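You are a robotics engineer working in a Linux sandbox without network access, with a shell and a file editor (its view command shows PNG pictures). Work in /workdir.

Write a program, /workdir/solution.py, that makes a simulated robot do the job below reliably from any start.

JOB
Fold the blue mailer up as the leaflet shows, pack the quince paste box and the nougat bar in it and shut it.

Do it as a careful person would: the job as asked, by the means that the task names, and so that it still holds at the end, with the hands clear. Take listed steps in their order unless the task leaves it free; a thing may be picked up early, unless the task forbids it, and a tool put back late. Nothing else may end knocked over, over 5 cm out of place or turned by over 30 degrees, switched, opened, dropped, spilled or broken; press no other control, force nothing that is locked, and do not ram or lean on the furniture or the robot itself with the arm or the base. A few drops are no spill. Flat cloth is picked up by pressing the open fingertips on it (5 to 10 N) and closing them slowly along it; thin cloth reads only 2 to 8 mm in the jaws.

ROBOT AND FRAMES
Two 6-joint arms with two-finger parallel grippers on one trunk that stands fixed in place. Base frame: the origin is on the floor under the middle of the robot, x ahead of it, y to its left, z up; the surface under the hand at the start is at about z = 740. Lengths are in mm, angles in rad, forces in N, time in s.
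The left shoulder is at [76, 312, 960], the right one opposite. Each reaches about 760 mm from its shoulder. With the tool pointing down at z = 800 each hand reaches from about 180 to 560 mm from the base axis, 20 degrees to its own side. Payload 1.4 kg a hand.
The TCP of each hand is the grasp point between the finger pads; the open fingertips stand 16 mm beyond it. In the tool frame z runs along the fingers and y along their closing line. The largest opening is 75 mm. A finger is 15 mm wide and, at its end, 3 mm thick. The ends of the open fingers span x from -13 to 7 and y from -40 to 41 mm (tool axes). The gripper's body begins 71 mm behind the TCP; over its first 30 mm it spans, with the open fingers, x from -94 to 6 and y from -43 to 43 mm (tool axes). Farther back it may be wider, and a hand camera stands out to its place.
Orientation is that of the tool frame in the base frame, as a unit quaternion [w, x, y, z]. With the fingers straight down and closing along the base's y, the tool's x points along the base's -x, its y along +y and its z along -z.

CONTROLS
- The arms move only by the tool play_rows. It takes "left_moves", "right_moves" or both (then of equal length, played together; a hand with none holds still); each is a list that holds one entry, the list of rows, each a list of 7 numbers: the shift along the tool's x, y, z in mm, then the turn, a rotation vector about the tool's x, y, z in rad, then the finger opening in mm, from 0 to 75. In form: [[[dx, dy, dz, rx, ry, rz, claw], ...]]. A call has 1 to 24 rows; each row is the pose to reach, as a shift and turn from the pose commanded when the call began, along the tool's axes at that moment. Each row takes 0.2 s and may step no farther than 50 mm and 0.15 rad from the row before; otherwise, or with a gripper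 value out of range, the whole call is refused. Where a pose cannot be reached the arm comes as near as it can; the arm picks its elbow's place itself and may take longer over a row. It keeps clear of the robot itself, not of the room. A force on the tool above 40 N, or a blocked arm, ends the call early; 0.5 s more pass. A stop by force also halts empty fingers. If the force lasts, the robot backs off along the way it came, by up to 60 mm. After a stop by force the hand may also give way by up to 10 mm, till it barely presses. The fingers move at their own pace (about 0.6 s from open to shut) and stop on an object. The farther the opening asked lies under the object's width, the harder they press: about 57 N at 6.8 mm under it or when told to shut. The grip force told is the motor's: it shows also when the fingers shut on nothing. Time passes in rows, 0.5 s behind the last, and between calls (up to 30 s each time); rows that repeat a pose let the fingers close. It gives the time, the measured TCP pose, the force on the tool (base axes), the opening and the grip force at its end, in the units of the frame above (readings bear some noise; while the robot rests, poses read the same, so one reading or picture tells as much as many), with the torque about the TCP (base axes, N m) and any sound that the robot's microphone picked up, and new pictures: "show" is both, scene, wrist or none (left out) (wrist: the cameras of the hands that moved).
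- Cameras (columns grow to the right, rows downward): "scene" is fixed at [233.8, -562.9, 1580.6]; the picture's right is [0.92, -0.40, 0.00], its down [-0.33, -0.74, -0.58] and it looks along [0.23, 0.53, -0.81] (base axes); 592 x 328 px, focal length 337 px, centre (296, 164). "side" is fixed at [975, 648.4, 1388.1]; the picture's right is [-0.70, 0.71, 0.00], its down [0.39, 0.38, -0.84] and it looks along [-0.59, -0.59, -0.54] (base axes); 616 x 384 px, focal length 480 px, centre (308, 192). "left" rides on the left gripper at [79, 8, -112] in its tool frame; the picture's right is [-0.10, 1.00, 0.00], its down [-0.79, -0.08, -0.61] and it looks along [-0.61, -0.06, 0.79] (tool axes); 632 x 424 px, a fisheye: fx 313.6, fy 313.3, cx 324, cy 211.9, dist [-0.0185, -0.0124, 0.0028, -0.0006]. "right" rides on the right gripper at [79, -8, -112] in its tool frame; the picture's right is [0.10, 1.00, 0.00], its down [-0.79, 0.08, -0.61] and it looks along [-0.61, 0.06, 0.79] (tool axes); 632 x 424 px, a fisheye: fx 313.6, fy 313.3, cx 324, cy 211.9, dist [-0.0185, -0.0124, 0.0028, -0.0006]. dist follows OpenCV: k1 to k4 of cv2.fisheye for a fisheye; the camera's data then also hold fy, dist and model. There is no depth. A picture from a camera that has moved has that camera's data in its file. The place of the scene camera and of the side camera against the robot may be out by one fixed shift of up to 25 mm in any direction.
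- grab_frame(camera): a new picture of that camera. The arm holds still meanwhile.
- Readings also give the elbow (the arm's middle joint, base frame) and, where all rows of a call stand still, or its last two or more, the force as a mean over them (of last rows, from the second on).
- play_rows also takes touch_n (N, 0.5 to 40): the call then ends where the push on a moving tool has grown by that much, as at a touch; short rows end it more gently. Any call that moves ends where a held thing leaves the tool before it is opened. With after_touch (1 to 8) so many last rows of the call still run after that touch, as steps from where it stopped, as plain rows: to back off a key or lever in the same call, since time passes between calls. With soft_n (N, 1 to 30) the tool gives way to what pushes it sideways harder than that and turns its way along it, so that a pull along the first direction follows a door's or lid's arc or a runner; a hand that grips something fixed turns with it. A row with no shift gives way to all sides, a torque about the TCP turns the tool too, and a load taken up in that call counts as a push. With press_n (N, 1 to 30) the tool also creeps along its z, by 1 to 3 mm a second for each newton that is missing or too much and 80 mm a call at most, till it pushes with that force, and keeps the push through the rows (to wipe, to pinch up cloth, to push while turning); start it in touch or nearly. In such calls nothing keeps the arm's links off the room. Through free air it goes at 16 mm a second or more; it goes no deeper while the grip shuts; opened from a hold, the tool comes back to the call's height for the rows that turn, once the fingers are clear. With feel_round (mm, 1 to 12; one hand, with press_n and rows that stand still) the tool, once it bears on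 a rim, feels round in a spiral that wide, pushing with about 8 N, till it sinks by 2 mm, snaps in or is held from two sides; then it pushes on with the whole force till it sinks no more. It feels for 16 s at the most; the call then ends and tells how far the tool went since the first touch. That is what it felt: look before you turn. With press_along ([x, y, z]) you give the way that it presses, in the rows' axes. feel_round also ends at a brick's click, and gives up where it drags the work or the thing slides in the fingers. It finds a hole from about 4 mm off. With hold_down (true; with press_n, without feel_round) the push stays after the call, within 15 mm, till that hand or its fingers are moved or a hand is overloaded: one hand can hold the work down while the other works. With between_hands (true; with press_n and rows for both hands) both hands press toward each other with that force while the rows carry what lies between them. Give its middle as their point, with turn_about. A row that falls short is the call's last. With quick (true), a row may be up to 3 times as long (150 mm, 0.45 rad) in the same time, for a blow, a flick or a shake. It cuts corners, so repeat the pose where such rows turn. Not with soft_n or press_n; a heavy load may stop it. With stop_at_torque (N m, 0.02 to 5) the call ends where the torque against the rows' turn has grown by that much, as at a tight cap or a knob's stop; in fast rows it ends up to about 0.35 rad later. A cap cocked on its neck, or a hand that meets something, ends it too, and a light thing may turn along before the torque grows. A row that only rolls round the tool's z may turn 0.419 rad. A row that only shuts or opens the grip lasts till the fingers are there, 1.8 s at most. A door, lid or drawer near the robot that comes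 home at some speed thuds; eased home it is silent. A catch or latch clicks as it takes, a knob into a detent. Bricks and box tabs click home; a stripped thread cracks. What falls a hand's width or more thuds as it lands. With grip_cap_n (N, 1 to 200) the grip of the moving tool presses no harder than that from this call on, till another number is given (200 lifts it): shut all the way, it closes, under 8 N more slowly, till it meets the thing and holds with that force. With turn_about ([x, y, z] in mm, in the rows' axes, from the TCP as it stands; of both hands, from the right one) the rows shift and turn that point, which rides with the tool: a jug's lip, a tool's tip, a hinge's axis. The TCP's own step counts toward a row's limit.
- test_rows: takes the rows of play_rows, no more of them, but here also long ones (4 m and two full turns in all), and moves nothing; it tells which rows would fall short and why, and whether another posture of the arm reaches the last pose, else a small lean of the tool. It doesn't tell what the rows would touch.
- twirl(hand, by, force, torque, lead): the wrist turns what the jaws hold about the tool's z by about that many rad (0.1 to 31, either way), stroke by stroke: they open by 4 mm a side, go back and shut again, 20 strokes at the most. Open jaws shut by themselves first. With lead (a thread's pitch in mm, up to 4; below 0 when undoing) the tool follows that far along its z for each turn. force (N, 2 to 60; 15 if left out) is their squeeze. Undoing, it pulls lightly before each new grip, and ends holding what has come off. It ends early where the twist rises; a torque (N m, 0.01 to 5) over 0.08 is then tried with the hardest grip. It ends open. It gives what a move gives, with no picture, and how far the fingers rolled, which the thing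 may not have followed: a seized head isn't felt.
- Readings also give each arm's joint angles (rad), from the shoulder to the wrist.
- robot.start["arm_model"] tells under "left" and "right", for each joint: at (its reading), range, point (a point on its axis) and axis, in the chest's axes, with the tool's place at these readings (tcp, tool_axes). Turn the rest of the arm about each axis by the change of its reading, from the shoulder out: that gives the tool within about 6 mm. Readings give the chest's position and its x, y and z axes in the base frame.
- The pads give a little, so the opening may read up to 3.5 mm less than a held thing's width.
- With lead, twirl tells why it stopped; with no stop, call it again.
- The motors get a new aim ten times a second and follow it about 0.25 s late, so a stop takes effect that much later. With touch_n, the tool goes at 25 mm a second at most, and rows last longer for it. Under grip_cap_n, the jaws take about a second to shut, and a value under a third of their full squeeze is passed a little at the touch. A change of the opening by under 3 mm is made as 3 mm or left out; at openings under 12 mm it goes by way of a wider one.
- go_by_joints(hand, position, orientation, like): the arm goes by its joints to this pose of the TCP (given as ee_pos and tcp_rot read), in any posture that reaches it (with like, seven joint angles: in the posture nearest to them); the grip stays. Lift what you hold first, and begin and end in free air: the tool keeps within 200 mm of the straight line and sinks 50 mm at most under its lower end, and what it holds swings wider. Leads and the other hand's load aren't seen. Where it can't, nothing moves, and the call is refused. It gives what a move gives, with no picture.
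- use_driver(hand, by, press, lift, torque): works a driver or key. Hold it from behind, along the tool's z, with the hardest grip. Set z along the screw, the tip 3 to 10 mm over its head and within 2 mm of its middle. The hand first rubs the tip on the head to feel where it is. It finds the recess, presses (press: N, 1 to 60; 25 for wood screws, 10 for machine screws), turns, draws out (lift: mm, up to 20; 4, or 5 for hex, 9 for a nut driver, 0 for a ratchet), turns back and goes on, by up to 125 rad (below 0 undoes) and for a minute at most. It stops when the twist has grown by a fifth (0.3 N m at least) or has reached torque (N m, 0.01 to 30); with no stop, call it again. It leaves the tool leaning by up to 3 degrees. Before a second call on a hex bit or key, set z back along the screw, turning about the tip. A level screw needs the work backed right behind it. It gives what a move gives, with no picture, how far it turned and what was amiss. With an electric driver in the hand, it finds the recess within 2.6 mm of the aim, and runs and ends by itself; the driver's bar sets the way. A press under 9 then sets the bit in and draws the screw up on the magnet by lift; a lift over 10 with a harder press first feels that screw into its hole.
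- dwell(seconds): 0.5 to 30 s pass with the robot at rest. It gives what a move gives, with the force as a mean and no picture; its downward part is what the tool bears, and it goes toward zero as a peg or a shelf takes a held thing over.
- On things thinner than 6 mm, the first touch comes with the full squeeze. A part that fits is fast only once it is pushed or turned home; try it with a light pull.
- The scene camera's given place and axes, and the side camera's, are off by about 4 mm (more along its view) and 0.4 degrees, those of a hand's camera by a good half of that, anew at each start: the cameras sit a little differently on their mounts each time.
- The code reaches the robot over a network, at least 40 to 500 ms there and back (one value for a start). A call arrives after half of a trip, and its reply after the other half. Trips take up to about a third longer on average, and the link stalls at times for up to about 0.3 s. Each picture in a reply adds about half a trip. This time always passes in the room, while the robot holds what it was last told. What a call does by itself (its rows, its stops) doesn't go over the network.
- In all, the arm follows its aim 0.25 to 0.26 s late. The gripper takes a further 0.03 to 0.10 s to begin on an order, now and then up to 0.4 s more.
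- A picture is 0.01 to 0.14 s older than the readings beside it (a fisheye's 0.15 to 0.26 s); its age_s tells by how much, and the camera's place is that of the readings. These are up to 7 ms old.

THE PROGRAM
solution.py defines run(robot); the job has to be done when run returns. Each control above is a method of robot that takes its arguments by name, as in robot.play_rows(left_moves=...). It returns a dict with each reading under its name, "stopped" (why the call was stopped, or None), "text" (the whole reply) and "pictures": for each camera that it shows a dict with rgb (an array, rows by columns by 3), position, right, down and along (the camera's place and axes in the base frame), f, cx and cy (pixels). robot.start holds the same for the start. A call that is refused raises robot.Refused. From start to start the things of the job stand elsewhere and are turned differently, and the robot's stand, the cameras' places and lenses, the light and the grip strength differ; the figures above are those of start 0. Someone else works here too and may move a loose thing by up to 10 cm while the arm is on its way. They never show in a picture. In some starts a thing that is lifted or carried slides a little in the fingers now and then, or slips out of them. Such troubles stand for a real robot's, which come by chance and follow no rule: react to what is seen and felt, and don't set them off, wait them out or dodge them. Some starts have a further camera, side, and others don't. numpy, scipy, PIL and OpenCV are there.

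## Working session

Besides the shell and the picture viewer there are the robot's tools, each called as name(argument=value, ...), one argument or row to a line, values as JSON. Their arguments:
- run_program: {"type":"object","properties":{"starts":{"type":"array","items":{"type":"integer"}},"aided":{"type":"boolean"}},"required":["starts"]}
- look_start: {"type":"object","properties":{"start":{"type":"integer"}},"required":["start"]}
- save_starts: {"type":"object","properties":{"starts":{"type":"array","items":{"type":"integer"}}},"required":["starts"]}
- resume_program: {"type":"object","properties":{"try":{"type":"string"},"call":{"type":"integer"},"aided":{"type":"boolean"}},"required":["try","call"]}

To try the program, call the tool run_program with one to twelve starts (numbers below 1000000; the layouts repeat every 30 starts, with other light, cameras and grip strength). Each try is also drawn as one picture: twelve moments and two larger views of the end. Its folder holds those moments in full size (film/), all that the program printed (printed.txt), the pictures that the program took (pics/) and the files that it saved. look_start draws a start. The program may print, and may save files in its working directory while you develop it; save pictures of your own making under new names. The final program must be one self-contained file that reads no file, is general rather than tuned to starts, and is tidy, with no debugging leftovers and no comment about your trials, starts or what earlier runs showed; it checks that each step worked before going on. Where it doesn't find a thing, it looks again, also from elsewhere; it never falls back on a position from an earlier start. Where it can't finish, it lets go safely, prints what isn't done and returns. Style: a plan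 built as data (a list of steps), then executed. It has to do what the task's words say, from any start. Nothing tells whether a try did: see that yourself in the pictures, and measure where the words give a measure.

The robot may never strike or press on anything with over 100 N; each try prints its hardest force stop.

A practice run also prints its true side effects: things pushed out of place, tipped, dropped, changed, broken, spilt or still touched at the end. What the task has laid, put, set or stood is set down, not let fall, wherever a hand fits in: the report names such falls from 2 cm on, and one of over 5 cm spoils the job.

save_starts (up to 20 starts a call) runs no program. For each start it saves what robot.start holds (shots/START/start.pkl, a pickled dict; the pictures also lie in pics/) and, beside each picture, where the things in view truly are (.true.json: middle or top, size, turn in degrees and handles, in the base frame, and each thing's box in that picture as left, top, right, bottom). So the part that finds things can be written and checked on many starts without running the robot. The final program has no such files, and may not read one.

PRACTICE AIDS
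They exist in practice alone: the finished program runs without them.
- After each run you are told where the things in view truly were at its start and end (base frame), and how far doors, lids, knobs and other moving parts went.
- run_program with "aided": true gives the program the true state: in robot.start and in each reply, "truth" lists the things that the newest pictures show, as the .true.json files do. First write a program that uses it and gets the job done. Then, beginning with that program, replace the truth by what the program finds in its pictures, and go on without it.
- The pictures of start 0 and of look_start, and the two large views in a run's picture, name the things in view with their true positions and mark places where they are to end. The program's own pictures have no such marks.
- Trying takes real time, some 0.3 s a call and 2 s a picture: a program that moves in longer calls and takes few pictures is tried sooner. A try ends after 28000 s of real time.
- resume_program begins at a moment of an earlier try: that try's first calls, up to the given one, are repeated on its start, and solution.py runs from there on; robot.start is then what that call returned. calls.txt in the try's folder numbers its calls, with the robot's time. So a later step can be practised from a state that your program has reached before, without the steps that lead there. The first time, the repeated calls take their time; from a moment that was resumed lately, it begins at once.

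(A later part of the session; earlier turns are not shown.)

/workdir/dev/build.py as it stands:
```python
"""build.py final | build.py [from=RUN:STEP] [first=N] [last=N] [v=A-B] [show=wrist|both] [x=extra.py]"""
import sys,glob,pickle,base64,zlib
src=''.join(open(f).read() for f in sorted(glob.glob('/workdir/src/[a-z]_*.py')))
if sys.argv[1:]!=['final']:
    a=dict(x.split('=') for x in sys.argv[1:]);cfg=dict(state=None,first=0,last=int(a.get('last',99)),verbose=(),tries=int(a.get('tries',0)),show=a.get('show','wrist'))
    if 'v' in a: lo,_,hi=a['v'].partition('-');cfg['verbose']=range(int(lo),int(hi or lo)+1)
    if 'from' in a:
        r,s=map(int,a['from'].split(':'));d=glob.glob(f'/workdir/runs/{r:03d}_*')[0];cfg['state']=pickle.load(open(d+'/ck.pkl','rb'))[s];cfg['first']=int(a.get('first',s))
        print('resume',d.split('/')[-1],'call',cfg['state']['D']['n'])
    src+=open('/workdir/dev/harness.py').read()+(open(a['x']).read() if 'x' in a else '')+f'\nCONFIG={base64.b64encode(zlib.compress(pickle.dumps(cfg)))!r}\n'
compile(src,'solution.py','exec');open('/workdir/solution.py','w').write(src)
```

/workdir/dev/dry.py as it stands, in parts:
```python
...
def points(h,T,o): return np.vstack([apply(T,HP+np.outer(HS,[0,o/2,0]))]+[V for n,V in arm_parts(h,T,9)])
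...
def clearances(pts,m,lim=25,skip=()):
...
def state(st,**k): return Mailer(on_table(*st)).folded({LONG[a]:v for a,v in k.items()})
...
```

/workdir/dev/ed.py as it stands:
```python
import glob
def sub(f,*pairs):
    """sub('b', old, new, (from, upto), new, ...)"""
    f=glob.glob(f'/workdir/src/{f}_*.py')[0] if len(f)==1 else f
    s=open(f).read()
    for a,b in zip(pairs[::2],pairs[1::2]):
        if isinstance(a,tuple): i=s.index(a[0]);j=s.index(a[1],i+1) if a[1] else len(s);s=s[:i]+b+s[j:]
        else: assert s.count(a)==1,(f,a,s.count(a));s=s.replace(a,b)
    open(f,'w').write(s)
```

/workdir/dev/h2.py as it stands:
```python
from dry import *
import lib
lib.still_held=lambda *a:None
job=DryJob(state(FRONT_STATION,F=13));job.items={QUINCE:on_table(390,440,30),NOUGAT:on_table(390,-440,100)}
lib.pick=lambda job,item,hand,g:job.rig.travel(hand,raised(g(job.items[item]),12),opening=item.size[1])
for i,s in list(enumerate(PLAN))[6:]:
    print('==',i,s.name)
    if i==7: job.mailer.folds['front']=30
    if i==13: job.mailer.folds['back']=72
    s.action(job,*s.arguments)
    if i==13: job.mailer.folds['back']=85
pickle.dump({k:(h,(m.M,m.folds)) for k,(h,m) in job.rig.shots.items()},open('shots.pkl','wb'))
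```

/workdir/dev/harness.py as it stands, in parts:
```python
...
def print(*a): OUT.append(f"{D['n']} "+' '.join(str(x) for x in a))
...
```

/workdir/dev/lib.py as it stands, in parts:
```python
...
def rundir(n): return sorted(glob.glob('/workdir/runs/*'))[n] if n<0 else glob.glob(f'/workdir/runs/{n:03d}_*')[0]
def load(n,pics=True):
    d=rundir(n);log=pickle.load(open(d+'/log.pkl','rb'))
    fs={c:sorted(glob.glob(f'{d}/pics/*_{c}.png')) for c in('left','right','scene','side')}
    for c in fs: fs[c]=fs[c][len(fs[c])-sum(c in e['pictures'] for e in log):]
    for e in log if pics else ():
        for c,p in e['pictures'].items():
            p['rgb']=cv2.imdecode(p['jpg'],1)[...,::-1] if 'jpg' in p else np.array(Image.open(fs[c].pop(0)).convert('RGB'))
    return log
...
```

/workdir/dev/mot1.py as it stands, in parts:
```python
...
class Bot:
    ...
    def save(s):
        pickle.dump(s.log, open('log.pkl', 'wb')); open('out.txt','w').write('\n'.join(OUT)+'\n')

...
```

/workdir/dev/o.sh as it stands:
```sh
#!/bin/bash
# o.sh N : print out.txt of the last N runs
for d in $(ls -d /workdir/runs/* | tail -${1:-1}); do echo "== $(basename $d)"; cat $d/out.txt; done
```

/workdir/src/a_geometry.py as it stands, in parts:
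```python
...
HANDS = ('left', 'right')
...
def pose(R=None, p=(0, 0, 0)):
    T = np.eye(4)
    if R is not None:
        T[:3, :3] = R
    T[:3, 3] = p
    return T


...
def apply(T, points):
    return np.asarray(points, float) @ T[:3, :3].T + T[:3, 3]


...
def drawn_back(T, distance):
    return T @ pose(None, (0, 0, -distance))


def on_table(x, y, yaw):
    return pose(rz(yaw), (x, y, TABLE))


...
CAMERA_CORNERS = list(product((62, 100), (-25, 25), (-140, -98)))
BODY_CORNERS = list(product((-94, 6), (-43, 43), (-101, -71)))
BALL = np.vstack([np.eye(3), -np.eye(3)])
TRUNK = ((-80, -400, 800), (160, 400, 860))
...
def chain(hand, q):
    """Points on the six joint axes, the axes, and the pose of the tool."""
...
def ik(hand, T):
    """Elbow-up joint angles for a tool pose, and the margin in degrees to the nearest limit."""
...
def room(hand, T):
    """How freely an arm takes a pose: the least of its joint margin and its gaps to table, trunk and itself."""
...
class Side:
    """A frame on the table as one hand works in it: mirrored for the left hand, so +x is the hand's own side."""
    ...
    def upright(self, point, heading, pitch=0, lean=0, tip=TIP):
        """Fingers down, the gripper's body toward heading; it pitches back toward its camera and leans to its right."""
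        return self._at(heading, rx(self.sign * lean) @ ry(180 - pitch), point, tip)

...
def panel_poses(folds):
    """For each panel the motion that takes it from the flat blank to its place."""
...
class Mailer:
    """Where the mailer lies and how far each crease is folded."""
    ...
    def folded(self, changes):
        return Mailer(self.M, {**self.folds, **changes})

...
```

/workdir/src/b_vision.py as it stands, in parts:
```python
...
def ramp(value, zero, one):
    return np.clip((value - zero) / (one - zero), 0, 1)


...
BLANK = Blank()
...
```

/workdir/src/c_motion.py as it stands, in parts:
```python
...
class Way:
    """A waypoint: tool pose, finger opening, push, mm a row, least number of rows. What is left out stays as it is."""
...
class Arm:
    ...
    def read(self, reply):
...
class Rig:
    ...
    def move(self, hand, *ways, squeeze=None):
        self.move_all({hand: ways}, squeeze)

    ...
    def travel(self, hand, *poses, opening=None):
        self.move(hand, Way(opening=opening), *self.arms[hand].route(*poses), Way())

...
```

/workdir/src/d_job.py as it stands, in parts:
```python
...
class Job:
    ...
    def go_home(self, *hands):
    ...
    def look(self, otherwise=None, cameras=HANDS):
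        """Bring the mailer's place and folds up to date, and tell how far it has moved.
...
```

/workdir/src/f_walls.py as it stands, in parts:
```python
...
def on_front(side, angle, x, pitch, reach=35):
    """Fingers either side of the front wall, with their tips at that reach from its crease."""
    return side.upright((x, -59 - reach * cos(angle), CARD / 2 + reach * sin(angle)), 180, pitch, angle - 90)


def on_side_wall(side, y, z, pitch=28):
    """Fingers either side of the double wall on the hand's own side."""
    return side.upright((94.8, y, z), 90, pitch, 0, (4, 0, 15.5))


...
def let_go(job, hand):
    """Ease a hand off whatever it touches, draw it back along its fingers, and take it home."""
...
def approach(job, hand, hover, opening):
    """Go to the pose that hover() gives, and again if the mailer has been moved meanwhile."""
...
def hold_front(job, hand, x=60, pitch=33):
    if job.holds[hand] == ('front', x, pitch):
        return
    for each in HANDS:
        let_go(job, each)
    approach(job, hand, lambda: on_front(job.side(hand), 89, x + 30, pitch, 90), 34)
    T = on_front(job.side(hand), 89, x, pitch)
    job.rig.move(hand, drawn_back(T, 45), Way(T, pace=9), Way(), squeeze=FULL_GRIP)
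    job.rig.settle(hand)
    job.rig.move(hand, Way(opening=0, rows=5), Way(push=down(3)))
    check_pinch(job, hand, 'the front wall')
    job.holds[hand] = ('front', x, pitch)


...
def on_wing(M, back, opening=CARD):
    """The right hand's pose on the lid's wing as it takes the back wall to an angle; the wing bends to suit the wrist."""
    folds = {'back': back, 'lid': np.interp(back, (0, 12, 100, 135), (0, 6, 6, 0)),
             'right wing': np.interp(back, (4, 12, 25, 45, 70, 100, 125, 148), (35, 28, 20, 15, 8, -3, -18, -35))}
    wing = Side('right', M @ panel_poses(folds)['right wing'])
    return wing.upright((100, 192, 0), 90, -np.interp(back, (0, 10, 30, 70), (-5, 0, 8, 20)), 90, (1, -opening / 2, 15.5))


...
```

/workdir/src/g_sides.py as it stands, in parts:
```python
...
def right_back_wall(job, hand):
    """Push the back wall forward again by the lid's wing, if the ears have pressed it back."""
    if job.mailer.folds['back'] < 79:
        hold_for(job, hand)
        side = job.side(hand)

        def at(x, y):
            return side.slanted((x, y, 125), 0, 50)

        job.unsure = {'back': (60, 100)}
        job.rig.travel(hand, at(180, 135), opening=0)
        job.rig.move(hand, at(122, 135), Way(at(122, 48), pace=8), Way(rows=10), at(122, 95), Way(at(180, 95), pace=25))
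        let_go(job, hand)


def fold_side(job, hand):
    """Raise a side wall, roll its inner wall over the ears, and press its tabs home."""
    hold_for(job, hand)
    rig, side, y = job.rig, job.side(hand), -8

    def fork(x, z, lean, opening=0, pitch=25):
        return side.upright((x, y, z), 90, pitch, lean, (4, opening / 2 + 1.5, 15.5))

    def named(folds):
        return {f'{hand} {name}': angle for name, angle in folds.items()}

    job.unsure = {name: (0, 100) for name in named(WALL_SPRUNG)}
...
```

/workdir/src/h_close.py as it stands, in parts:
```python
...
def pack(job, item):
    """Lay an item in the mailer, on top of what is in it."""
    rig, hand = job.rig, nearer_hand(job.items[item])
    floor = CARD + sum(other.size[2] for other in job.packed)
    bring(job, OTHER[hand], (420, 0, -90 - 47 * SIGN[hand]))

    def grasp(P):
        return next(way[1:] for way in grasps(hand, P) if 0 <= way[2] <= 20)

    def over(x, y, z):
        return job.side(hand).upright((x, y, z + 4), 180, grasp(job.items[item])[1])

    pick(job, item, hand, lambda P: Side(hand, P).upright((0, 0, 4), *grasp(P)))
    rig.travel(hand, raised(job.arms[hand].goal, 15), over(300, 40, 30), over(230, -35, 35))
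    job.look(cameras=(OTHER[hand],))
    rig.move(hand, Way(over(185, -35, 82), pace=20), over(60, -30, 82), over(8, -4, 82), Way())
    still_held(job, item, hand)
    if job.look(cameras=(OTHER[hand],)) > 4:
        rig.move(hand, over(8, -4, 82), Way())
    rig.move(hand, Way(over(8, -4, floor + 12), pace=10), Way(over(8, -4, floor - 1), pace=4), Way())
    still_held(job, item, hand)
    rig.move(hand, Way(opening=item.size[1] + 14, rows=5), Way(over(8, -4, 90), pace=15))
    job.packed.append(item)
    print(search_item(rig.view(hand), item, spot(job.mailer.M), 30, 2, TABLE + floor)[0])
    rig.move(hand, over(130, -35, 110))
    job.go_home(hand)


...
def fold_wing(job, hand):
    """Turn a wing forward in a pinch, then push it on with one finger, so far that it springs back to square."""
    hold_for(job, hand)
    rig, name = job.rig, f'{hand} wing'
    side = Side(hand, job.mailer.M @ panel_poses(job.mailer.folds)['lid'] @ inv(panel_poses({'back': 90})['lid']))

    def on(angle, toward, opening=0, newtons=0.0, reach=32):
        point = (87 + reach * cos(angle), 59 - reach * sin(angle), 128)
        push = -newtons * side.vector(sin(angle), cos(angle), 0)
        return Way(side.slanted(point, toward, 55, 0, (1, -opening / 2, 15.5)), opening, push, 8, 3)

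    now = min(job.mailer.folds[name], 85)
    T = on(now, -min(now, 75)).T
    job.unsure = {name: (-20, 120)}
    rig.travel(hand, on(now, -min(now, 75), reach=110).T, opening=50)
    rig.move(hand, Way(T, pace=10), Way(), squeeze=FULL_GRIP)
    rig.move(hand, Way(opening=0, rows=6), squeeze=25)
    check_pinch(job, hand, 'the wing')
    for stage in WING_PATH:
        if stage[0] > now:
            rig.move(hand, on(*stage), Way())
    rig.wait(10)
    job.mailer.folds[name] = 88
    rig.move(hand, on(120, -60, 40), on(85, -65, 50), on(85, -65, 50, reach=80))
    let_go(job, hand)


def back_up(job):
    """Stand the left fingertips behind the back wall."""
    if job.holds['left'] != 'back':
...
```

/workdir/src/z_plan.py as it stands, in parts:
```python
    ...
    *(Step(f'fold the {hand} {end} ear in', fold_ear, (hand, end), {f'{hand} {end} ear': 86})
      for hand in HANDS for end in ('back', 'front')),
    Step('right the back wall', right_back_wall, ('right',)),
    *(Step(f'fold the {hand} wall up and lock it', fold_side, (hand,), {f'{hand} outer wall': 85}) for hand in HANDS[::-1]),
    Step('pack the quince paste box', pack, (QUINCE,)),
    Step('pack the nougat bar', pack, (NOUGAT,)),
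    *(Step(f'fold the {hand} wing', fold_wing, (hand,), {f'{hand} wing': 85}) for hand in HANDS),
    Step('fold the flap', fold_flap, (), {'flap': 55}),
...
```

```bash
cd /workdir/dev && python3 - <<'EOF'
from ed import sub
sub('f',"""    let_go(job, hand)
    job.look()
    side = job.side(hand)
    job.rig.travel(hand, side.upright((200, -40, 130), 110, 30), on_side_wall(side, -33, 95), opening=40)
    job.rig.move(hand, Way(on_side_wall(side, -8, 25), pace=12)""","""    for each in HANDS:
        let_go(job, each)
    approach(job, hand, lambda: drawn_back(on_side_wall(job.side(hand), -8, 25), 85), 40)
    job.rig.move(hand, Way(on_side_wall(job.side(hand), -8, 25), pace=12)""","y, z, pitch=28","y, z, pitch=40")
sub('g',"""Way(at(180, 95), pace=25))
        let_go(job, hand)""","""Way(at(180, 95), pace=25))
        job.go_home(hand)""","job.side(hand), -8","job.side(hand), -10")
s=open('/workdir/src/h_close.py').read().replace('over(8, -4,','over(8, 0,').replace('0 <= way[2] <= 20','10 <= way[2] <= 20').replace('item.size[1] + 14','item.size[1] + 9');open('/workdir/src/h_close.py','w').write(s)
sub('z',"for hand in HANDS for end","for hand in HANDS[::-1] for end","85}) for hand in HANDS[::-1]),","85}) for hand in HANDS),")
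sub('h2.py',"import lib\n","import lib,io,contextlib\nlib.search_item=lambda *a:(1,None)\n","    s.action(job,*s.arguments)\n","""    o=io.StringIO()
    with contextlib.redirect_stdout(o): s.action(job,*s.arguments)
    for l in o.getvalue().splitlines():
        if 'ROOM' in l or 'APART' in l or 'approach' in l or str(i) in sys.argv[1:] and 'carry' not in l and 'hold_' not in l: print(l[:150 if str(i) in sys.argv[1:] or 'approach' in l else 50])
""","print('==',i,s.name)","print('==',i)")
EOF
python3 h2.py 18 20 21 2>&1
```

```text
== 6
== 7
10 approach:33 ROOM(5, 'r', 12)  of14
11 fold_front:141 ROOM(4, 'r', 2)  r:F/fin5@5 of8
== 8
48 fold_back:206 ROOM(5, 'r', 3)  r:F/tip10@3 r:rf
== 9
55 approach:33 ROOM(2, 'l', 12)  of14
56 hold_front:46 ROOM(3, 'l', 0)  of7
== 10
== 11
== 12
== 13
== 14
== 15
== 16
206 let_go:25 ROOM(2, 'r', 6)  of8
207 let_go:26 ROOM(4, 'r', 0)  of13
209 pack:16 ROOM(5, 'l', 15)  of26
== 17
221 let_go:25 ROOM(2, 'l', 6)  of8
222 let_go:26 ROOM(4, 'l', 0)  of13
224 pack:16 ROOM(6, 'r', 27)  of38
== 18
237 fold_wing:66   l:lW/tip-24@0 of6
238 fold_wing:70   l:lW/tip-24@0 of6
239 fold_wing:70   l:lW/fin7@0 of5
243 fold_wing:70   l:T/fin3@3 l:L/fin10@2 of4
244 fold_wing:73   l:T/fin8@0 l:lW/tip-26@4 of13
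== 19
== 20
272 let_go:22   l:F/tip-30@0 l:lfe/fin8@0 l:lO/fin9@0 l:lT/fin4@0 l:lI/fin3@0 of3
273 let_go:24   l:F/tip11@0 l:lfe/tip8@5 l:lO/fin9@3 l:lT/fin4@3 l:lI/tip3@5 of9
277 back_up:83   l:B/tip0@17 of18
280 fold_flap:104   r:T/tip-24@1 of7
281 fold_flap:108   r:T/tip2@0 of5
283 fold_flap:108   r:rW/fin1@3 of5
284 fold_flap:108   r:rW/fin-3@0 of4
285 fold_flap:108   r:rW/fin2@0 of4
287 fold_flap:111   r:T/tip-24@4 of7
288 let_go:22   r:T/tip1@0 of3
289 let_go:24   r:T/tip1@0 of9
== 21
293 shut_lid:127   r:T/tip-15@8 of10
294 shut_lid:128   r:T/tip-7@0 of3
295 shut_lid:128   r:T/tip-28@2 of3
296 shut_lid:128   r:T/tip-28@0 of3
297 shut_lid:128   r:T/fin-15@0 of3
298 shut_lid:128   r:T/fin-1@0 of3
304 shut_lid:128   r:F/tip12@2 of3
305 shut_lid:130   r:F/tip11@0 of3
306 shut_lid:130   r:F/tip7@1 of2
307 shut_lid:130   r:F/tip8@0 of3
308 shut_lid:130   r:F/tip11@0 of3
309 shut_lid:130   r:rW/fin10@0 of3
310 shut_lid:130   r:T/w411@1 of2
311 shut_lid:130   r:T/w43@1 of2
312 shut_lid:130   r:T/w43@0 of3
313 let_go:22   r:L/tip-32@0 of6
314 let_go:24   r:L/tip-32@0 of9
317 let_go:22   l:B/tip0@0 of3
318 let_go:24   l:B/tip0@0 of9
319 let_go:25 ROOM(4, 'l', 6)  of8
```

```bash
cd /workdir/dev && python3 build.py from=55:6 last=8 v=6-8 tries=1
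```

```text
resume 055_start12 call 300
```

resume_program(
  try="055_start12",
  call=300,
  aided=true,
)

```text
start 12: the program ran to its end; ended at 854 s after 101 calls; force stops 1, the hardest at 40 N; side effects: pk box right dust is still touched; picture: runs/056_start12/film.png
truly, at the start (base frame, mm): blue mailer middle [533.0, -36.0, 741.0], turned 67.0 degrees; quince paste box middle [668.0, 288.0, 749.0], turned 173.0 degrees; blue mailer inside top [529.0, -35.0, 743.0], turned 67.0 degrees; nougat bar middle [401.0, -265.0, 748.0], turned -29.0 degrees; blue mailer left back ear middle [403.0, -113.0, 741.0], turned to 0.0 degrees (shut 90.0, open 0.0); blue mailer left inner wall middle [454.0, -219.0, 741.0], turned to 0.0 degrees (shut 90.0, open 0.0); blue mailer left lid wing middle [324.0, -67.0, 741.0], turned to 0.0 degrees (shut 90.0, open 0.0); blue mailer left wall top middle [468.0, -188.0, 741.0], turned to 0.0 degrees (shut 90.0, open 0.0); blue mailer left outer wall middle [482.0, -156.0, 741.0], turned to -0.0 degrees (shut 90.0, open 0.0); blue mailer back wall middle [450.0, -1.0, 741.0], turned to -0.0 degrees (shut 90.0, open 0.0); blue mailer lid middle [368.0, 34.0, 741.0], turned to -0.0 degrees (shut 90.0, open 0.0); blue mailer left front ear middle [567.0, -183.0, 741.0], turned to -0.0 degrees (shut 90.0, open 0.0); blue mailer tuck flap middle [290.0, 68.0, 741.0], turned to -0.0 degrees (shut 90.0, open 0.0); blue mailer front wall middle [616.0, -72.0, 741.0], turned to 0.0 degrees (shut 90.0, open 0.0); blue mailer right lid wing middle [411.0, 136.0, 741.0], turned to 0.0 degrees (shut 90.0, open 0.0); blue mailer right back ear middle [499.0, 110.0, 741.0], turned to 0.0 degrees (shut 90.0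, open 0.0)
truly, at the end (base frame, mm): blue mailer middle [347.0, 96.0, 741.0], turned -121.0 degrees; quince paste box middle [384.0, 438.0, 749.0], turned 180.0 degrees; blue mailer inside top [351.0, 94.0, 743.0], turned -121.0 degrees; nougat bar middle [375.0, -440.0, 748.0], turned -29.0 degrees; blue mailer right lid wing middle [271.0, 15.0, 831.0], turned to -21.9 degrees (shut 90.0, open 0.0); blue mailer right front ear middle [228.0, 28.0, 771.0], turned to -13.3 degrees (shut 90.0, open 0.0); blue mailer right back ear middle [317.0, -27.0, 763.0], turned to -4.2 degrees (shut 90.0, open 0.0); blue mailer right outer wall middle [280.0, -15.0, 741.0], turned to 0.0 degrees (shut 90.0, open 0.0); blue mailer right wall top middle [262.0, -45.0, 742.0], turned to 0.0 degrees (shut 90.0, open 0.0); blue mailer right inner wall middle [245.0, -74.0, 742.0], turned to -0.0 degrees (shut 90.0, open 0.0); blue mailer lid middle [323.0, 111.0, 824.0], turned to -1.5 degrees (shut 90.0, open 0.0); blue mailer front wall middle [295.0, 128.0, 773.0], turned to 87.0 degrees (shut 90.0, open 0.0); blue mailer tuck flap middle [270.0, 143.0, 883.0], turned to -0.0 degrees (shut 90.0, open 0.0); blue mailer back wall middle [378.0, 78.0, 763.0], turned to 137.5 degrees (shut 90.0, open 0.0); blue mailer left lid wing middle [379.0, 206.0, 824.0], turned to 1.3 degrees (shut 90.0, open 0.0); blue mailer left front ear middle [353.0, 234.0, 771.0], turned to -13.3 degrees (shut 90.0, open 0.0)
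truly, parts that move: blue mailer left back ear turns from 90 (shut) to 0 (open) degrees: 0 at the start, 0 to 5 on the way, 1.3 at the end; blue mailer left inner wall turns from 90 (shut) to 0 (open) degrees: 0 at the start, 0 to 1 on the way, 0.9 at the end; blue mailer left lid wing turns from 90 (shut) to 0 (open) degrees: 0 at the start, 0 to 1.3 on the way, 1.3 at the end; blue mailer left wall top turns from 90 (shut) to 0 (open) degrees: 0 at the start, 0 to 1.2 on the way, 1 at the end; blue mailer left outer wall turns from 90 (shut) to 0 (open) degrees: -0 at the start, -0 to 4.1 on the way, 0.4 at the end; blue mailer back wall turns from 90 (shut) to 0 (open) degrees: -0 at the start, -0 to 137.5 on the way, 137.5 at the end; blue mailer lid turns from 90 (shut) to 0 (open) degrees: -0 at the start, -3.4 to 5.9 on the way, -1.5 at the end; blue mailer left front ear turns from 90 (shut) to 0 (open) degrees: -0 at the start, -27.8 to -0 on the way, -13.3 at the end
```

```bash
cd /workdir/dev && ./o.sh 1
```

```text
== 056_start12
302    look err (-0.0,0.1,-0.0) | 
303    r(-24,-94,50) e(5,-4,-5) F(2,0,0) o75 | (380,-43,-132) 
306    look err (0.1,0.3,0.1) | 
307    r(-47,-87,7) e(3,2,-3) F(0,0,1) o75 | (380,-43,-132) 
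308    r(-47,-91,8) e(3,-2,-2) F(2,1,1) o75 | (380,-43,-132) 
309    r(-49,-89,9) e(1,0,-1) F(1,0,1) o75 | (380,-43,-132) 
310    r(-53,-89,6) e(-2,-1,2) F(2,0,22) o75 | (380,-43,-132) 
311    r(-53,-87,7) e(-3,0,2) F(2,0,22) o69 | (379,-42,-132) 
312    r(-54,-85,14) e(-1,1,-1) F(-1,-3,15) o68 | (379,-42,-132) F11
313    r(-53,-84,19) e(0,0,-1) F(3,-4,20) o66 | (379,-42,-132) F22
314   ! stopped in row 6 (right hand) the force on the tool passed its limit a
314 start the front wall: the move ended early: stopped in row 6 (right hand): the force on the tool passed its limit at 40 N (the readings are from after the stop); the commanded pose is now the measured one
315    r(-48,-80,17) e(10,4,-12) F(1,0,0) o19 | (378,-42,-132) F12
316    r(-27,-49,74) e(1,4,-4) F(-3,0,0) o43 | (378,-42,-132) 
317    r(28,-4,106) e(3,4,-2) F(-2,0,-1) o43 | (378,-42,-132) 
318    r(183,124,265) e(1,0,5) F(-1,0,0) o0 | (378,-42,-132) 
322    look err (-0.0,0.1,-0.1) | 
323    r(-24,-93,50) e(5,-3,-4) F(2,0,1) o75 | (378,-42,-132) 
326    look err (0.8,-0.4,-0.0) | 
327    r(-47,-85,7) e(4,3,-3) F(1,0,1) o75 | (378,-42,-132) 
328    r(-48,-89,8) e(2,-1,-2) F(2,-1,1) o75 | (378,-42,-132) 
329    r(-50,-87,9) e(1,0,-1) F(-1,0,0) o75 | (378,-42,-132) 
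330    r(-51,-87,6) e(-1,0,2) F(3,1,25) o75 | (378,-42,-132) 
331    r(-51,-86,7) e(-1,0,2) F(3,0,24) o67 | (377,-41,-132) 
332    r(-52,-85,18) e(0,-1,0) F(3,-2,24) o63 | (377,-41,-132) F30
333    r(-52,-83,29) e(-1,-4,1) F(4,-2,21) o58 | (378,-41,-132) F50
334    r(-50,-74,36) e(1,-4,2) F(4,0,22) o57 | (378,-41,-132) F70
336    r(-51,-79,43) e(0,-9,9) F(3,-1,23) o73 | (378,-41,-132) F38
337    r(-50,-78,38) e(1,1,-6) F(1,0,0) o75 | (378,-41,-132) 
338    r(-21,-26,73) e(0,4,-1) F(0,0,-1) o75 | (378,-41,-132) 
339    r(34,21,101) e(3,4,-3) F(1,0,-1) o75 | (378,-41,-132) 
340    r(186,126,263) e(3,2,3) F(-1,0,-1) o0 | (378,-41,-132) 
344    look err (-0.2,-0.1,-0.2) | 
344 [6] pry_front   
345    r(-27,-128,67) e(3,-7,-5) F(2,1,-1) o36 | (378,-41,-132) 
348    look err (-1.1,0.8,-0.1) | 
349    r(-43,-87,21) e(2,1,-2) F(0,1,1) o36 | (378,-41,-132) 
350    r(-45,-77,32) e(0,5,-1) F(-1,0,0) o2 | (376,-41,-132) F54
351    r(-44,-67,37) e(1,4,-3) F(-2,-1,3) o2 | (377,-43,-133) F75
352    r(-44,-52,38) e(1,8,-2) F(3,0,4) o2 | (382,-46,-133) F99
353    r(-44,-39,31) e(0,5,-1) F(3,0,3) o2 | (383,-45,-132) F126
354    r(-45,-27,32) e(-5,8,13) F(0,-1,9) o3 | (387,-43,-132) lfe-8 B5 F142 rfe-8 tilt5
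356    r(-46,-56,40) e(2,-2,-1) F(-1,0,4) o2 | (375,-41,-131) lfe-13 B-0 F97 rfe-13
357    r(-44,-53,37) e(4,0,-4) F(-2,1,0) o36 | (375,-41,-131) F89
358    r(-44,-52,36) e(-1,1,0) F(-1,0,0) o36 | (375,-41,-131) 
359    r(-28,-45,98) e(-1,2,-1) F(0,1,-1) o36 | (375,-41,-131) 
360    r(27,1,130) e(2,2,0) F(-2,-1,2) o36 | (375,-41,-131) 
361    r(187,124,262) e(6,-1,2) F(1,-1,-2) o0 | (375,-41,-131) 
365    look err (-0.1,0.2,-0.1) | 
365 [7] fold_front   
366    l(68,-67,83) e(-2,-6,-8) F(-1,-2,0) o34 | (375,-41,-131) 
369    look err (-0.9,-0.4,-0.1) | 
370    l(38,-68,28) e(-1,-8,-8) F(0,0,0) o34 | (375,-41,-131) 
371    l(39,-71,27) e(0,-11,-10) F(0,0,1) o34 | (375,-41,-131) 
372    l(41,-63,30) e(2,-3,-6) F(0,-3,1) o34 | (375,-41,-131) 
373    l(40,-59,31) e(1,-4,-5) F(1,0,2) o2 | (371,-38,-132) 
374    l(42,-59,32) e(3,-1,-5) F(0,1,0) o2 | (369,71,-124) 
377    look err (0.4,1.1,-0.1) | 
378    l(43,-60,40) e(5,-2,-3) F(0,-1,0) o2 | (373,76,-123) lO3 tilt5
379    r(196,183,78) e(3,-1,-5) F(1,0,1) o50 | (373,76,-123)  tilt5
380    r(104,182,30) e(1,-3,-4) F(1,0,1) o50 | (373,77,-123)  tilt5
381    r(110,185,31) e(0,0,2) F(-1,-1,2) o5 | (374,78,-122) rW25 lbe5 L3 tilt5
382    l(39,-59,33) e(0,-1,-3) F(0,2,-1) o2 | (372,73,-121) rW30 lbe1 lO1
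383    l(56,-56,92) e(1,1,-2) F(1,-1,0) o30 | (371,73,-121) B2
384    l(27,-3,94) e(-2,-3,-2) F(0,2,-0) o0 | (371,72,-121) 
385    l(26,-6,6) e(-3,-4,0) F(0,-5,15) o0 | (373,71,-121) B5
386    l(26,-5,8) e(0,1,2) F(-1,-2,19) o0 | (373,71,-121) 
387    l(26,-7,6) e(0,-3,-2) F(-1,0,25) o0 | (373,71,-121) 
388    r(110,152,81) e(2,-1,-5) F(-1,2,-4) o3 | (373,71,-121) rW22 L6 B32
389    r(114,101,115) e(8,0,-9) F(2,1,-3) o3 | (373,71,-121) rW16 B63
390    r(116,41,121) e(12,2,-12) F(6,3,1) o3 | (373,71,-121) rW7 L4 B94
391    r(115,41,123) e(12,3,-11) F(3,3,6) o2 | (373,71,-121) 
392    l(26,-6,6) e(0,2,1) F(0,-4,9) o0 | (373,71,-121) B96
393    l(30,-39,57) e(1,-2,-3) F(0,2,0) o0 | (368,74,-120) 
394    l(94,-73,87) e(4,-2,-3) F(0,2,-0) o0 | (368,74,-120) 
395    l(155,-108,254) e(1,-1,-6) F(-2,0,0) o0 | (367,74,-119) 
397    r(116,16,116) e(11,-3,-11) F(1,2,5) o2 | (354,88,-120) rW-3 L-0 B111
398    r(115,-7,105) e(6,1,-11) F(3,-1,6) o2 | (351,97,-120) rW-12 L-3 B127
399    r(113,-22,94) e(4,6,-4) F(4,0,7) o2 | (351,99,-121) rW-21 L-1 B137
400 fold the back wall up: the move ended early: ["row 1 (row 1: the arm would meet the robot's body; short by 6.0 mm and 0.087 rad)"]
401 CRASH  "solution.py", line 1535, in recover
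    let_go(job, hand)
    ~~~~~~^^^^^^^^^^^
  File "solution.py", line 1064, in let_go
    job.rig.press(hand, FREE)
    ~~~~~~~~~~~~~^^^^^^^^^^^^
  File "solution.py", line 736, in press
    self.move(hand, Way(push=push, rows=2), Way(), squeeze=squeeze)
    ~~~~~~~~~^^^^^^^^^^^^^^^^^^^^^^^^^^^^^^^^^^^^^^^^^^^^^^^^^^^^^^
  File "solution.py", line 665, in move
    self.move_all({hand: ways}, squeeze)
    ~~~~~~~~~~~~~^^^^^^^^^^^^^^^^^^^^^^^
  File "solution.py", line 1625, in new
    r=old(self,*a,**k);after(self,r,*a,**k);return r
  File "solution.py", line 690, in move_all
    steps = self.play(steps, squeeze)
  File "solution.py", line 704, in play
    raise Trouble(f'the move ended early: {short or reply["stopped"]}')
<run_path>.Trouble: the move ended early: ["row 1 (row 1: the arm would meet the robot's body; short by 32.0 mm and 0.105 rad)"]

401 t=854 real=370
```

```bash
cd /workdir/dev && nproc && free -g | head -2 && cat > h3.py <<'EOF'
from lib import *
np.set_printoptions(precision=2)
for h in HANDS:
    R=[]
    for e in load(55,False):
        rows=[r for r in e.get('rows',[]) if r[0]==h]
        if len(rows)<6 or np.linalg.norm(e[h+'_contact_force'])>4 or e['T'][h][2,3]<775: continue
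        Q=np.array([ik(h,r[1])[0] for r in rows]);lead=np.zeros(6)
        for d in np.diff(Q,axis=0): lead=np.clip(lead+d/np.radians(.15),-1,1)
        last=np.degrees(Q[-1]-Q[-4])
        R.append((lead,np.degrees(Q[-1]-ik(h,e['T'][h])[0]),last,np.degrees(Q[-1])))
    lead,short,last,Q=map(np.array,zip(*R))
    print(h,len(R))
    for j in range(6):
        o=[]
        for s in(1,-1):
            k=(lead[:,j]*s>.99)&(last[:,j]*s>1);o.append(f'{s:+d}: n{k.sum()} {np.percentile(short[k,j],[10,50,90]) if k.any() else ""}')
        print(j,*o)
EOF
python3 h3.py; python3 - <<'EOF'
import sys;sys.path.insert(0,'/workdir/dev')
from lib import *
np.set_printoptions(precision=2)
for e in load(56,False):
    if e['n'] in(303,307,308,309,345,366,370,371,372):
        h=e['rows'][0][0];Q=np.degrees([ik(h,r[1])[0] for r in e['rows']]);print(e['n'],Q[-1]-np.degrees(ik(h,e['T'][h])[0]),'moved',Q[-1]-Q[max(-4,-len(Q))])
EOF
```

```text
2
               total        used        free      shared  buff/cache   available
Mem:               3           0           3           0           0           3
left 53
0 +1: n18 [-0.45 -0.22  0.01] -1: n18 [0.17 0.28 0.37]
1 +1: n19 [-0.67 -0.39  0.1 ] -1: n22 [-0.12  0.18  0.88]
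2 +1: n9 [-0.5  -0.12 -0.  ] -1: n36 [-0.37 -0.15  0.19]
3 +1: n29 [-0.04  0.15  0.67] -1: n19 [-0.88 -0.54  0.1 ]
4 +1: n20 [0.07 0.32 0.68] -1: n11 [-0.63 -0.05  0.21]
5 +1: n22 [-0.24 -0.03  0.26] -1: n15 [-0.16  0.01  0.25]
right 58
0 +1: n20 [-0.6  -0.41 -0.16] -1: n18 [0.15 0.34 0.49]
1 +1: n19 [-0.67 -0.42 -0.13] -1: n23 [-0.05  0.29  1.11]
2 +1: n13 [-0.47 -0.18  0.15] -1: n30 [-0.3  -0.06  0.19]
3 +1: n23 [-0.24  0.05  0.47] -1: n22 [-0.95 -0.43  0.16]
4 +1: n15 [-0.04  0.2   0.6 ] -1: n11 [-0.66 -0.27  0.01]
5 +1: n20 [-0.13  0.03  0.28] -1: n18 [-0.57 -0.09  0.16]
303 [-0.57 -0.25 -0.58 -0.    0.12 -0.03] moved [ 5.62  9.28 -4.1  -7.53  3.96  7.97]
307 [ 0.23 -0.08 -0.51  0.18 -0.    0.12] moved [ 0.    0.54  0.13 -0.67  0.    0.  ]
308 [-0.37 -0.02 -0.51  0.14 -0.13 -0.08] moved [0. 0. 0. 0. 0. 0.]
309 [-0.05 -0.12 -0.02 -0.1  -0.13 -0.1 ] moved [0. 0. 0. 0. 0. 0.]
345 [-0.78 -0.24 -0.39  0.39  0.73  0.08] moved [ 7.39 11.07 -9.11 -2.57 10.85  8.09]
366 [ 51.6   64.05 -53.93  19.35  30.   244.23] moved [ -3.57 -15.1   34.73 -21.69  -3.19   7.23]
370 [ 0.78 -0.03 -2.12  1.45  1.15 -0.08] moved [-0.67  1.91  1.27 -3.35 -0.01 -0.69]
371 [ 0.62  0.05 -2.74  1.74  1.15 -0.17] moved [0. 0. 0. 0. 0. 0.]
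372 [ 0.21 -0.35 -1.02  1.1   1.02 -0.06] moved [0. 0. 0. 0. 0. 0.]
```

```bash
cd /workdir/dev && cat > h4.py <<'EOF'
from dry import *
def parts(h,T):
    q,mg=ik(h,T);j,a,_=chain(h,q);d=lambda p:round(np.linalg.norm(p-np.clip(p,*TRUNK),axis=1).min())
    return dict(mg=round(mg),cam=d(apply(T,CAMERA_CORNERS)),body=d(apply(T,BODY_CORNERS)),w4=d(j[4]-88*a[4]+36*BALL),w3=d(j[3]+45*BALL),q=np.degrees(q).round())
if __name__=='__main__':
  for e in load(56,False):
    if e['n'] in(345,399,400,401): print(e['n'],parts('right',e['T']['right']),e['right_ee_pos'])
  for r in range(25,54):
    try: L=pickle.load(open(rundir(r)+'/log.pkl','rb'))
    except Exception: continue
    for a,b,c in zip(L,L[1:],L[2:]):
        if b.get('stopped') and all('left_contact_force' in x for x in(a,b,c)):
            o='left' if 'right hand' in b['stopped'] else 'right';print(r,b['stopped'][17:60],[x[o+'_contact_force'][2] for x in(a,b,c)])
  for st in((372,70,-122),(372,110,-122),(385,90,-132),(400,100,-140),(420,100,-122),(400,130,-122),(400,60,-140)):
    M=on_table(*st);print(st,[round(room('right',on_wing(M@pose(None,(0,-20*ramp(a,92,115),0)),a))) for a in(7,30,60,92,110,125,140,152)],round(apply(M,BLANK.point)[:,0].max()),round(apply(M,BLANK.point)[:,0].min()),round(room('left',Side('left',M).upright((30,-5,3),90,32,0))),round(room('left',on_front(Side('left',M),89,40,15))))
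EOF
python3 h4.py
```

```text
345 {'mg': 37, 'cam': 8, 'body': 46, 'w4': 114, 'w3': 142, 'q': array([ 70.,  50.,  76.,  51., 127.,  15.])} [295.0, 59.1, 824.6]
399 {'mg': 19, 'cam': 53, 'body': 32, 'w4': 138, 'w3': 93, 'q': array([ 63.,   9., 156., -43.,  95., -48.])} [267.0, -5.4, 835.9]
400 {'mg': 19, 'cam': 54, 'body': 32, 'w4': 139, 'w3': 93, 'q': array([ 63.,   9., 156., -42.,  96., -48.])} [266.5, -4.6, 835.6]
401 {'mg': 19, 'cam': 52, 'body': 30, 'w4': 135, 'w3': 92, 'q': array([ 63.,  10., 156., -41.,  95., -48.])} [266.3, -4.6, 835.5]
34 (right hand): the held thing left the tool; [17.5, 5.4, 4.5]
40 (right hand): the held thing left the tool; [10.6, 5.3, 5.2]
(372, 70, -122) [31, 33, 30, 18, 14, 15, 20, 0] 655 205 39 25
(372, 110, -122) [31, 31, 33, 23, 21, 23, 23, 0] 655 205 38 19
(385, 90, -132) [31, 21, 23, 19, 20, 24, 17, 0] 648 194 39 9
(400, 100, -140) [26, 14, 21, 23, 22, 20, 18, 0] 642 193 39 -3
(420, 100, -122) [31, 36, 43, 31, 27, 27, 31, 12] 703 253 39 17
(400, 130, -122) [31, 36, 41, 31, 29, 30, 28, 0] 683 233 39 13
(400, 60, -140) [26, 13, 17, 16, 19, 20, 18, 0] 642 193 39 3
```

```bash
cd /workdir/dev && cat > h5.py <<'EOF'
from h4 import *
def ow(M,b,w,p): return Side('right', M@pose(None,(0,-20,0))@panel_poses({'back':b,'right wing':w})['right wing']).upright((100,192,0),90,-p,90,(1,-1.5,15.5))
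for st in((415,100,-100),(372,70,-122),(372,120,-122),(365,130,-118),(372,160,-122)):
  for w,p in((-37,20),(-25,20),(-37,8),(-25,8)):
    T=ow(on_table(*st),150,w,p);r=parts('right',T);print(st,w,p,r['q'],r['mg'],r['cam'],r['body'],chain('right',ik('right',T)[0])[0][3].round(),round(room('right',T)),{k:(round(v[0]),str(v[1])) for k,v in clearances(points('right',T,3),Mailer(on_table(*st)@pose(None,(0,-20,0))).folded({'front':87,'back':150,'right wing':w,'right front ear':-13}),20,('right wing','lid')).items()})
T=on_wing(on_table(372,73,-121)@pose(None,(0,-20,0)),140);print(chain('right',ik('right',T)[0])[0].round())
EOF
python3 h5.py; python3 -c "
from PIL import Image
Image.open('/workdir/start0/pics/000_side.png').save('/workdir/dev/m.png')"; ls ../runs/056*/film
```

```text
(415, 100, -100) -37 20 [ 45.  17. 144. -24.  65. -91.] 27 186 53 [ 226. -134. 1002.] 27 {'F': (10, 'tip'), 'rfe': (11, 'tip')}
(415, 100, -100) -25 20 [ 45.  23. 153. -51.  66. -82.] 22 165 39 [ 201. -157.  964.] 22 {'F': (8, 'tip'), 'rfe': (9, 'tip')}
(415, 100, -100) -37 8 [ 38.  20. 140. -19.  48. -98.] 20 212 68 [ 258. -147.  998.] 20 {'F': (11, 'tip'), 'rfe': (12, 'tip')}
(415, 100, -100) -25 8 [ 37.  27. 151. -51.  48. -86.] 24 194 56 [ 227. -172.  954.] 24 {'F': (9, 'tip'), 'rfe': (9, 'tip')}
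(372, 70, -122) -37 20 [ 68.  14. 151. -32.  99. -60.] 24 62 10 [ 136. -108.  997.] 7 {'F': (10, 'tip'), 'rfe': (11, 'tip')}
(372, 70, -122) -25 20 [ 73.  22. 157. -56. 108. -55.] 18 35 0 [ 115. -123.  962.] 0 {'F': (8, 'tip'), 'rfe': (9, 'tip')}
(372, 70, -122) -37 8 [ 61.  14. 156. -44.  82. -64.] 18 84 16 [ 150. -140.  984.] 11 {'F': (11, 'tip'), 'rfe': (12, 'tip')}
(372, 70, -122) -25 8 [ 65.  27. 163. -74.  92. -60.] 12 62 0 [ 126. -156.  943.] 0 {'F': (9, 'tip'), 'rfe': (9, 'tip')}
(372, 120, -122) -37 20 [ 72.  21. 139. -27. 101. -57.] 36 62 10 [139. -58. 998.] 7 {'F': (10, 'tip'), 'rfe': (11, 'tip')}
(372, 120, -122) -25 20 [ 76.  27. 145. -48. 110. -53.] 30 35 0 [118. -74. 963.] 0 {'F': (8, 'tip'), 'rfe': (9, 'tip')}
(372, 120, -122) -37 8 [ 66.  20. 146. -40.  86. -61.] 29 84 16 [154. -92. 984.] 11 {'F': (11, 'tip'), 'rfe': (12, 'tip')}
(372, 120, -122) -25 8 [ 70.  30. 152. -66.  96. -58.] 22 62 0 [ 131. -108.  943.] 0 {'F': (9, 'tip'), 'rfe': (9, 'tip')}
(365, 130, -118) -37 20 [ 71.  20. 140. -29.  98. -60.] 35 68 10 [141. -63. 997.] 7 {'F': (10, 'tip'), 'rfe': (11, 'tip')}
(365, 130, -118) -25 20 [ 75.  26. 146. -50. 106. -56.] 29 42 0 [120. -80. 962.] 0 {'F': (8, 'tip'), 'rfe': (9, 'tip')}
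(365, 130, -118) -37 8 [ 65.  20. 146. -40.  82. -64.] 29 92 16 [157. -95. 984.] 11 {'F': (11, 'tip'), 'rfe': (12, 'tip')}
(365, 130, -118) -25 8 [ 68.  29. 152. -66.  91. -60.] 22 70 0 [ 134. -113.  943.] 0 {'F': (9, 'tip'), 'rfe': (9, 'tip')}
(372, 160, -122) -37 20 [ 74.  26. 129. -23. 103. -56.] 46 62 10 [141. -19. 998.] 7 {'F': (10, 'tip'), 'rfe': (11, 'tip')}
(372, 160, -122) -25 20 [ 77.  31. 135. -42. 112. -52.] 40 35 0 [120. -34. 963.] 0 {'F': (8, 'tip'), 'rfe': (9, 'tip')}
(372, 160, -122) -37 8 [ 69.  25. 137. -36.  88. -60.] 38 84 16 [157. -53. 984.] 11 {'F': (11, 'tip'), 'rfe': (12, 'tip')}
(372, 160, -122) -25 8 [ 72.  32. 143. -59.  98. -57.] 29 62 0 [134. -69. 944.] 0 {'F': (9, 'tip'), 'rfe': (9, 'tip')}
[[  60. -300.  960.]
 [  69. -282.  960.]
 [  90. -243. 1220.]
 [ 146. -135.  999.]
 [ 174.  -81.  957.]
 [ 174.  -81.  957.]]
00_0s.png
01_46s.png
02_74s.png
03_110s.png
04_144s.png
05_213s.png
06_264s.png
07_381s.png
08_470s.png
09_644s.png
10_760s.png
11_854s.png
```

View /workdir/runs/056_start12/film.png

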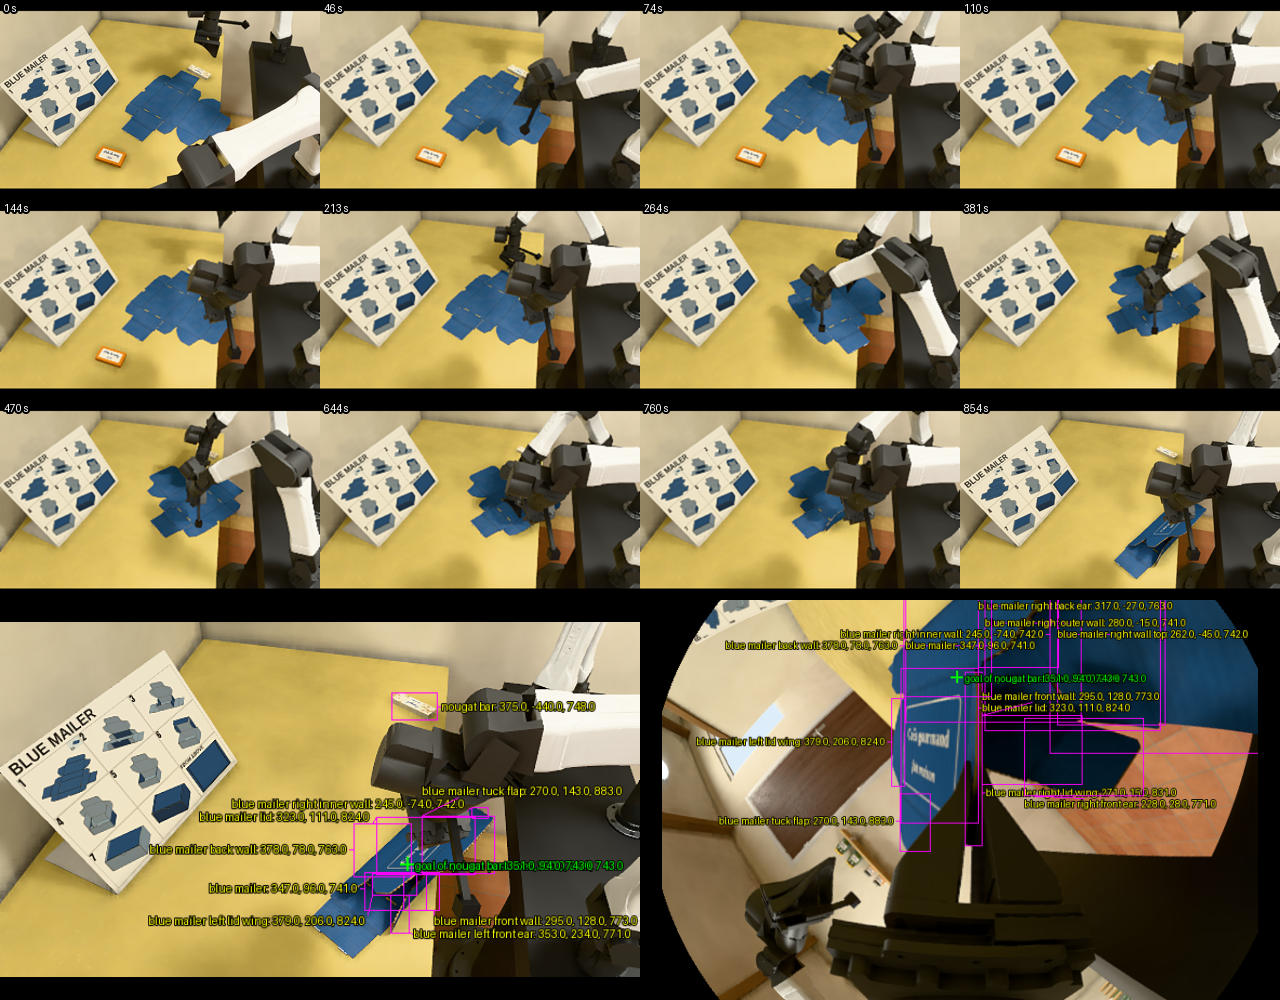

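```bash
cd /workdir/dev && cat > h5.py <<'EOF'
from h4 import *
for st in((372,70,-122),(360,70,-112),(355,70,-103),(355,110,-103),(357,110,-95),(357,60,-95)):
    M=on_table(*st);T=on_wing(M@pose(None,(0,-20,0)),150);r=parts('right',T);pin=Side('left',M).upright((30,-5,3),90,32,0);hf=on_front(Side('left',M),89,40,15)
    print(st,[round(room('right',on_wing(M,a))) for a in(7,30,60,92,125)],r['mg'],r['body'],'maxX',round(apply(M,BLANK.point)[:,0].max()),'pin',{k:v for k,v in parts('left',pin).items() if k in('mg','cam')},{k:(round(v[0]),str(v[1])) for k,v in clearances(points('left',pin,0),state(st,F=88,B=94,L=6),30,('base',)).items()},'hold',{k:v for k,v in parts('left',hf).items() if k in('mg','cam')})
EOF
python3 h5.py
```

```text
(372, 70, -122) [31, 33, 30, 18, 15] 23 8 maxX 655 pin {'mg': 43, 'cam': 69} {'F': (8, 'fin'), 'L': (2, 'fin'), 'T': (-23, 'w4'), 'lfe': (25, 'body'), 'lW': (18, 'body')} hold {'mg': 25, 'cam': 207}
(360, 70, -112) [31, 36, 40, 23, 15] 17 8 maxX 655 pin {'mg': 40, 'cam': 43} {'F': (8, 'fin'), 'L': (2, 'fin'), 'T': (-26, 'w4'), 'lfe': (25, 'body'), 'lW': (18, 'body')} hold {'mg': 39, 'cam': 168}
(355, 70, -103) [31, 31, 33, 30, 19] 14 8 maxX 654 pin {'mg': 39, 'cam': 29} {'F': (8, 'fin'), 'L': (2, 'fin'), 'T': (-28, 'w4'), 'lfe': (25, 'body'), 'lW': (18, 'body')} hold {'mg': 47, 'cam': 140}
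(355, 110, -103) [31, 35, 38, 34, 25] 22 8 maxX 654 pin {'mg': 33, 'cam': 29} {'F': (8, 'fin'), 'L': (2, 'fin'), 'T': (-27, 'w4'), 'lfe': (25, 'body'), 'lW': (18, 'body')} hold {'mg': 42, 'cam': 140}
(357, 110, -95) [31, 30, 31, 37, 31] 23 9 maxX 654 pin {'mg': 34, 'cam': 27} {'F': (8, 'fin'), 'L': (2, 'fin'), 'T': (0, 'w4'), 'lfe': (25, 'body'), 'lW': (18, 'body')} hold {'mg': 41, 'cam': 123}
(357, 60, -95) [31, 25, 26, 30, 27] 15 9 maxX 654 pin {'mg': 42, 'cam': 27} {'F': (8, 'fin'), 'L': (2, 'fin'), 'T': (3, 'w4'), 'lfe': (25, 'body'), 'lW': (18, 'body')} hold {'mg': 48, 'cam': 123}
```

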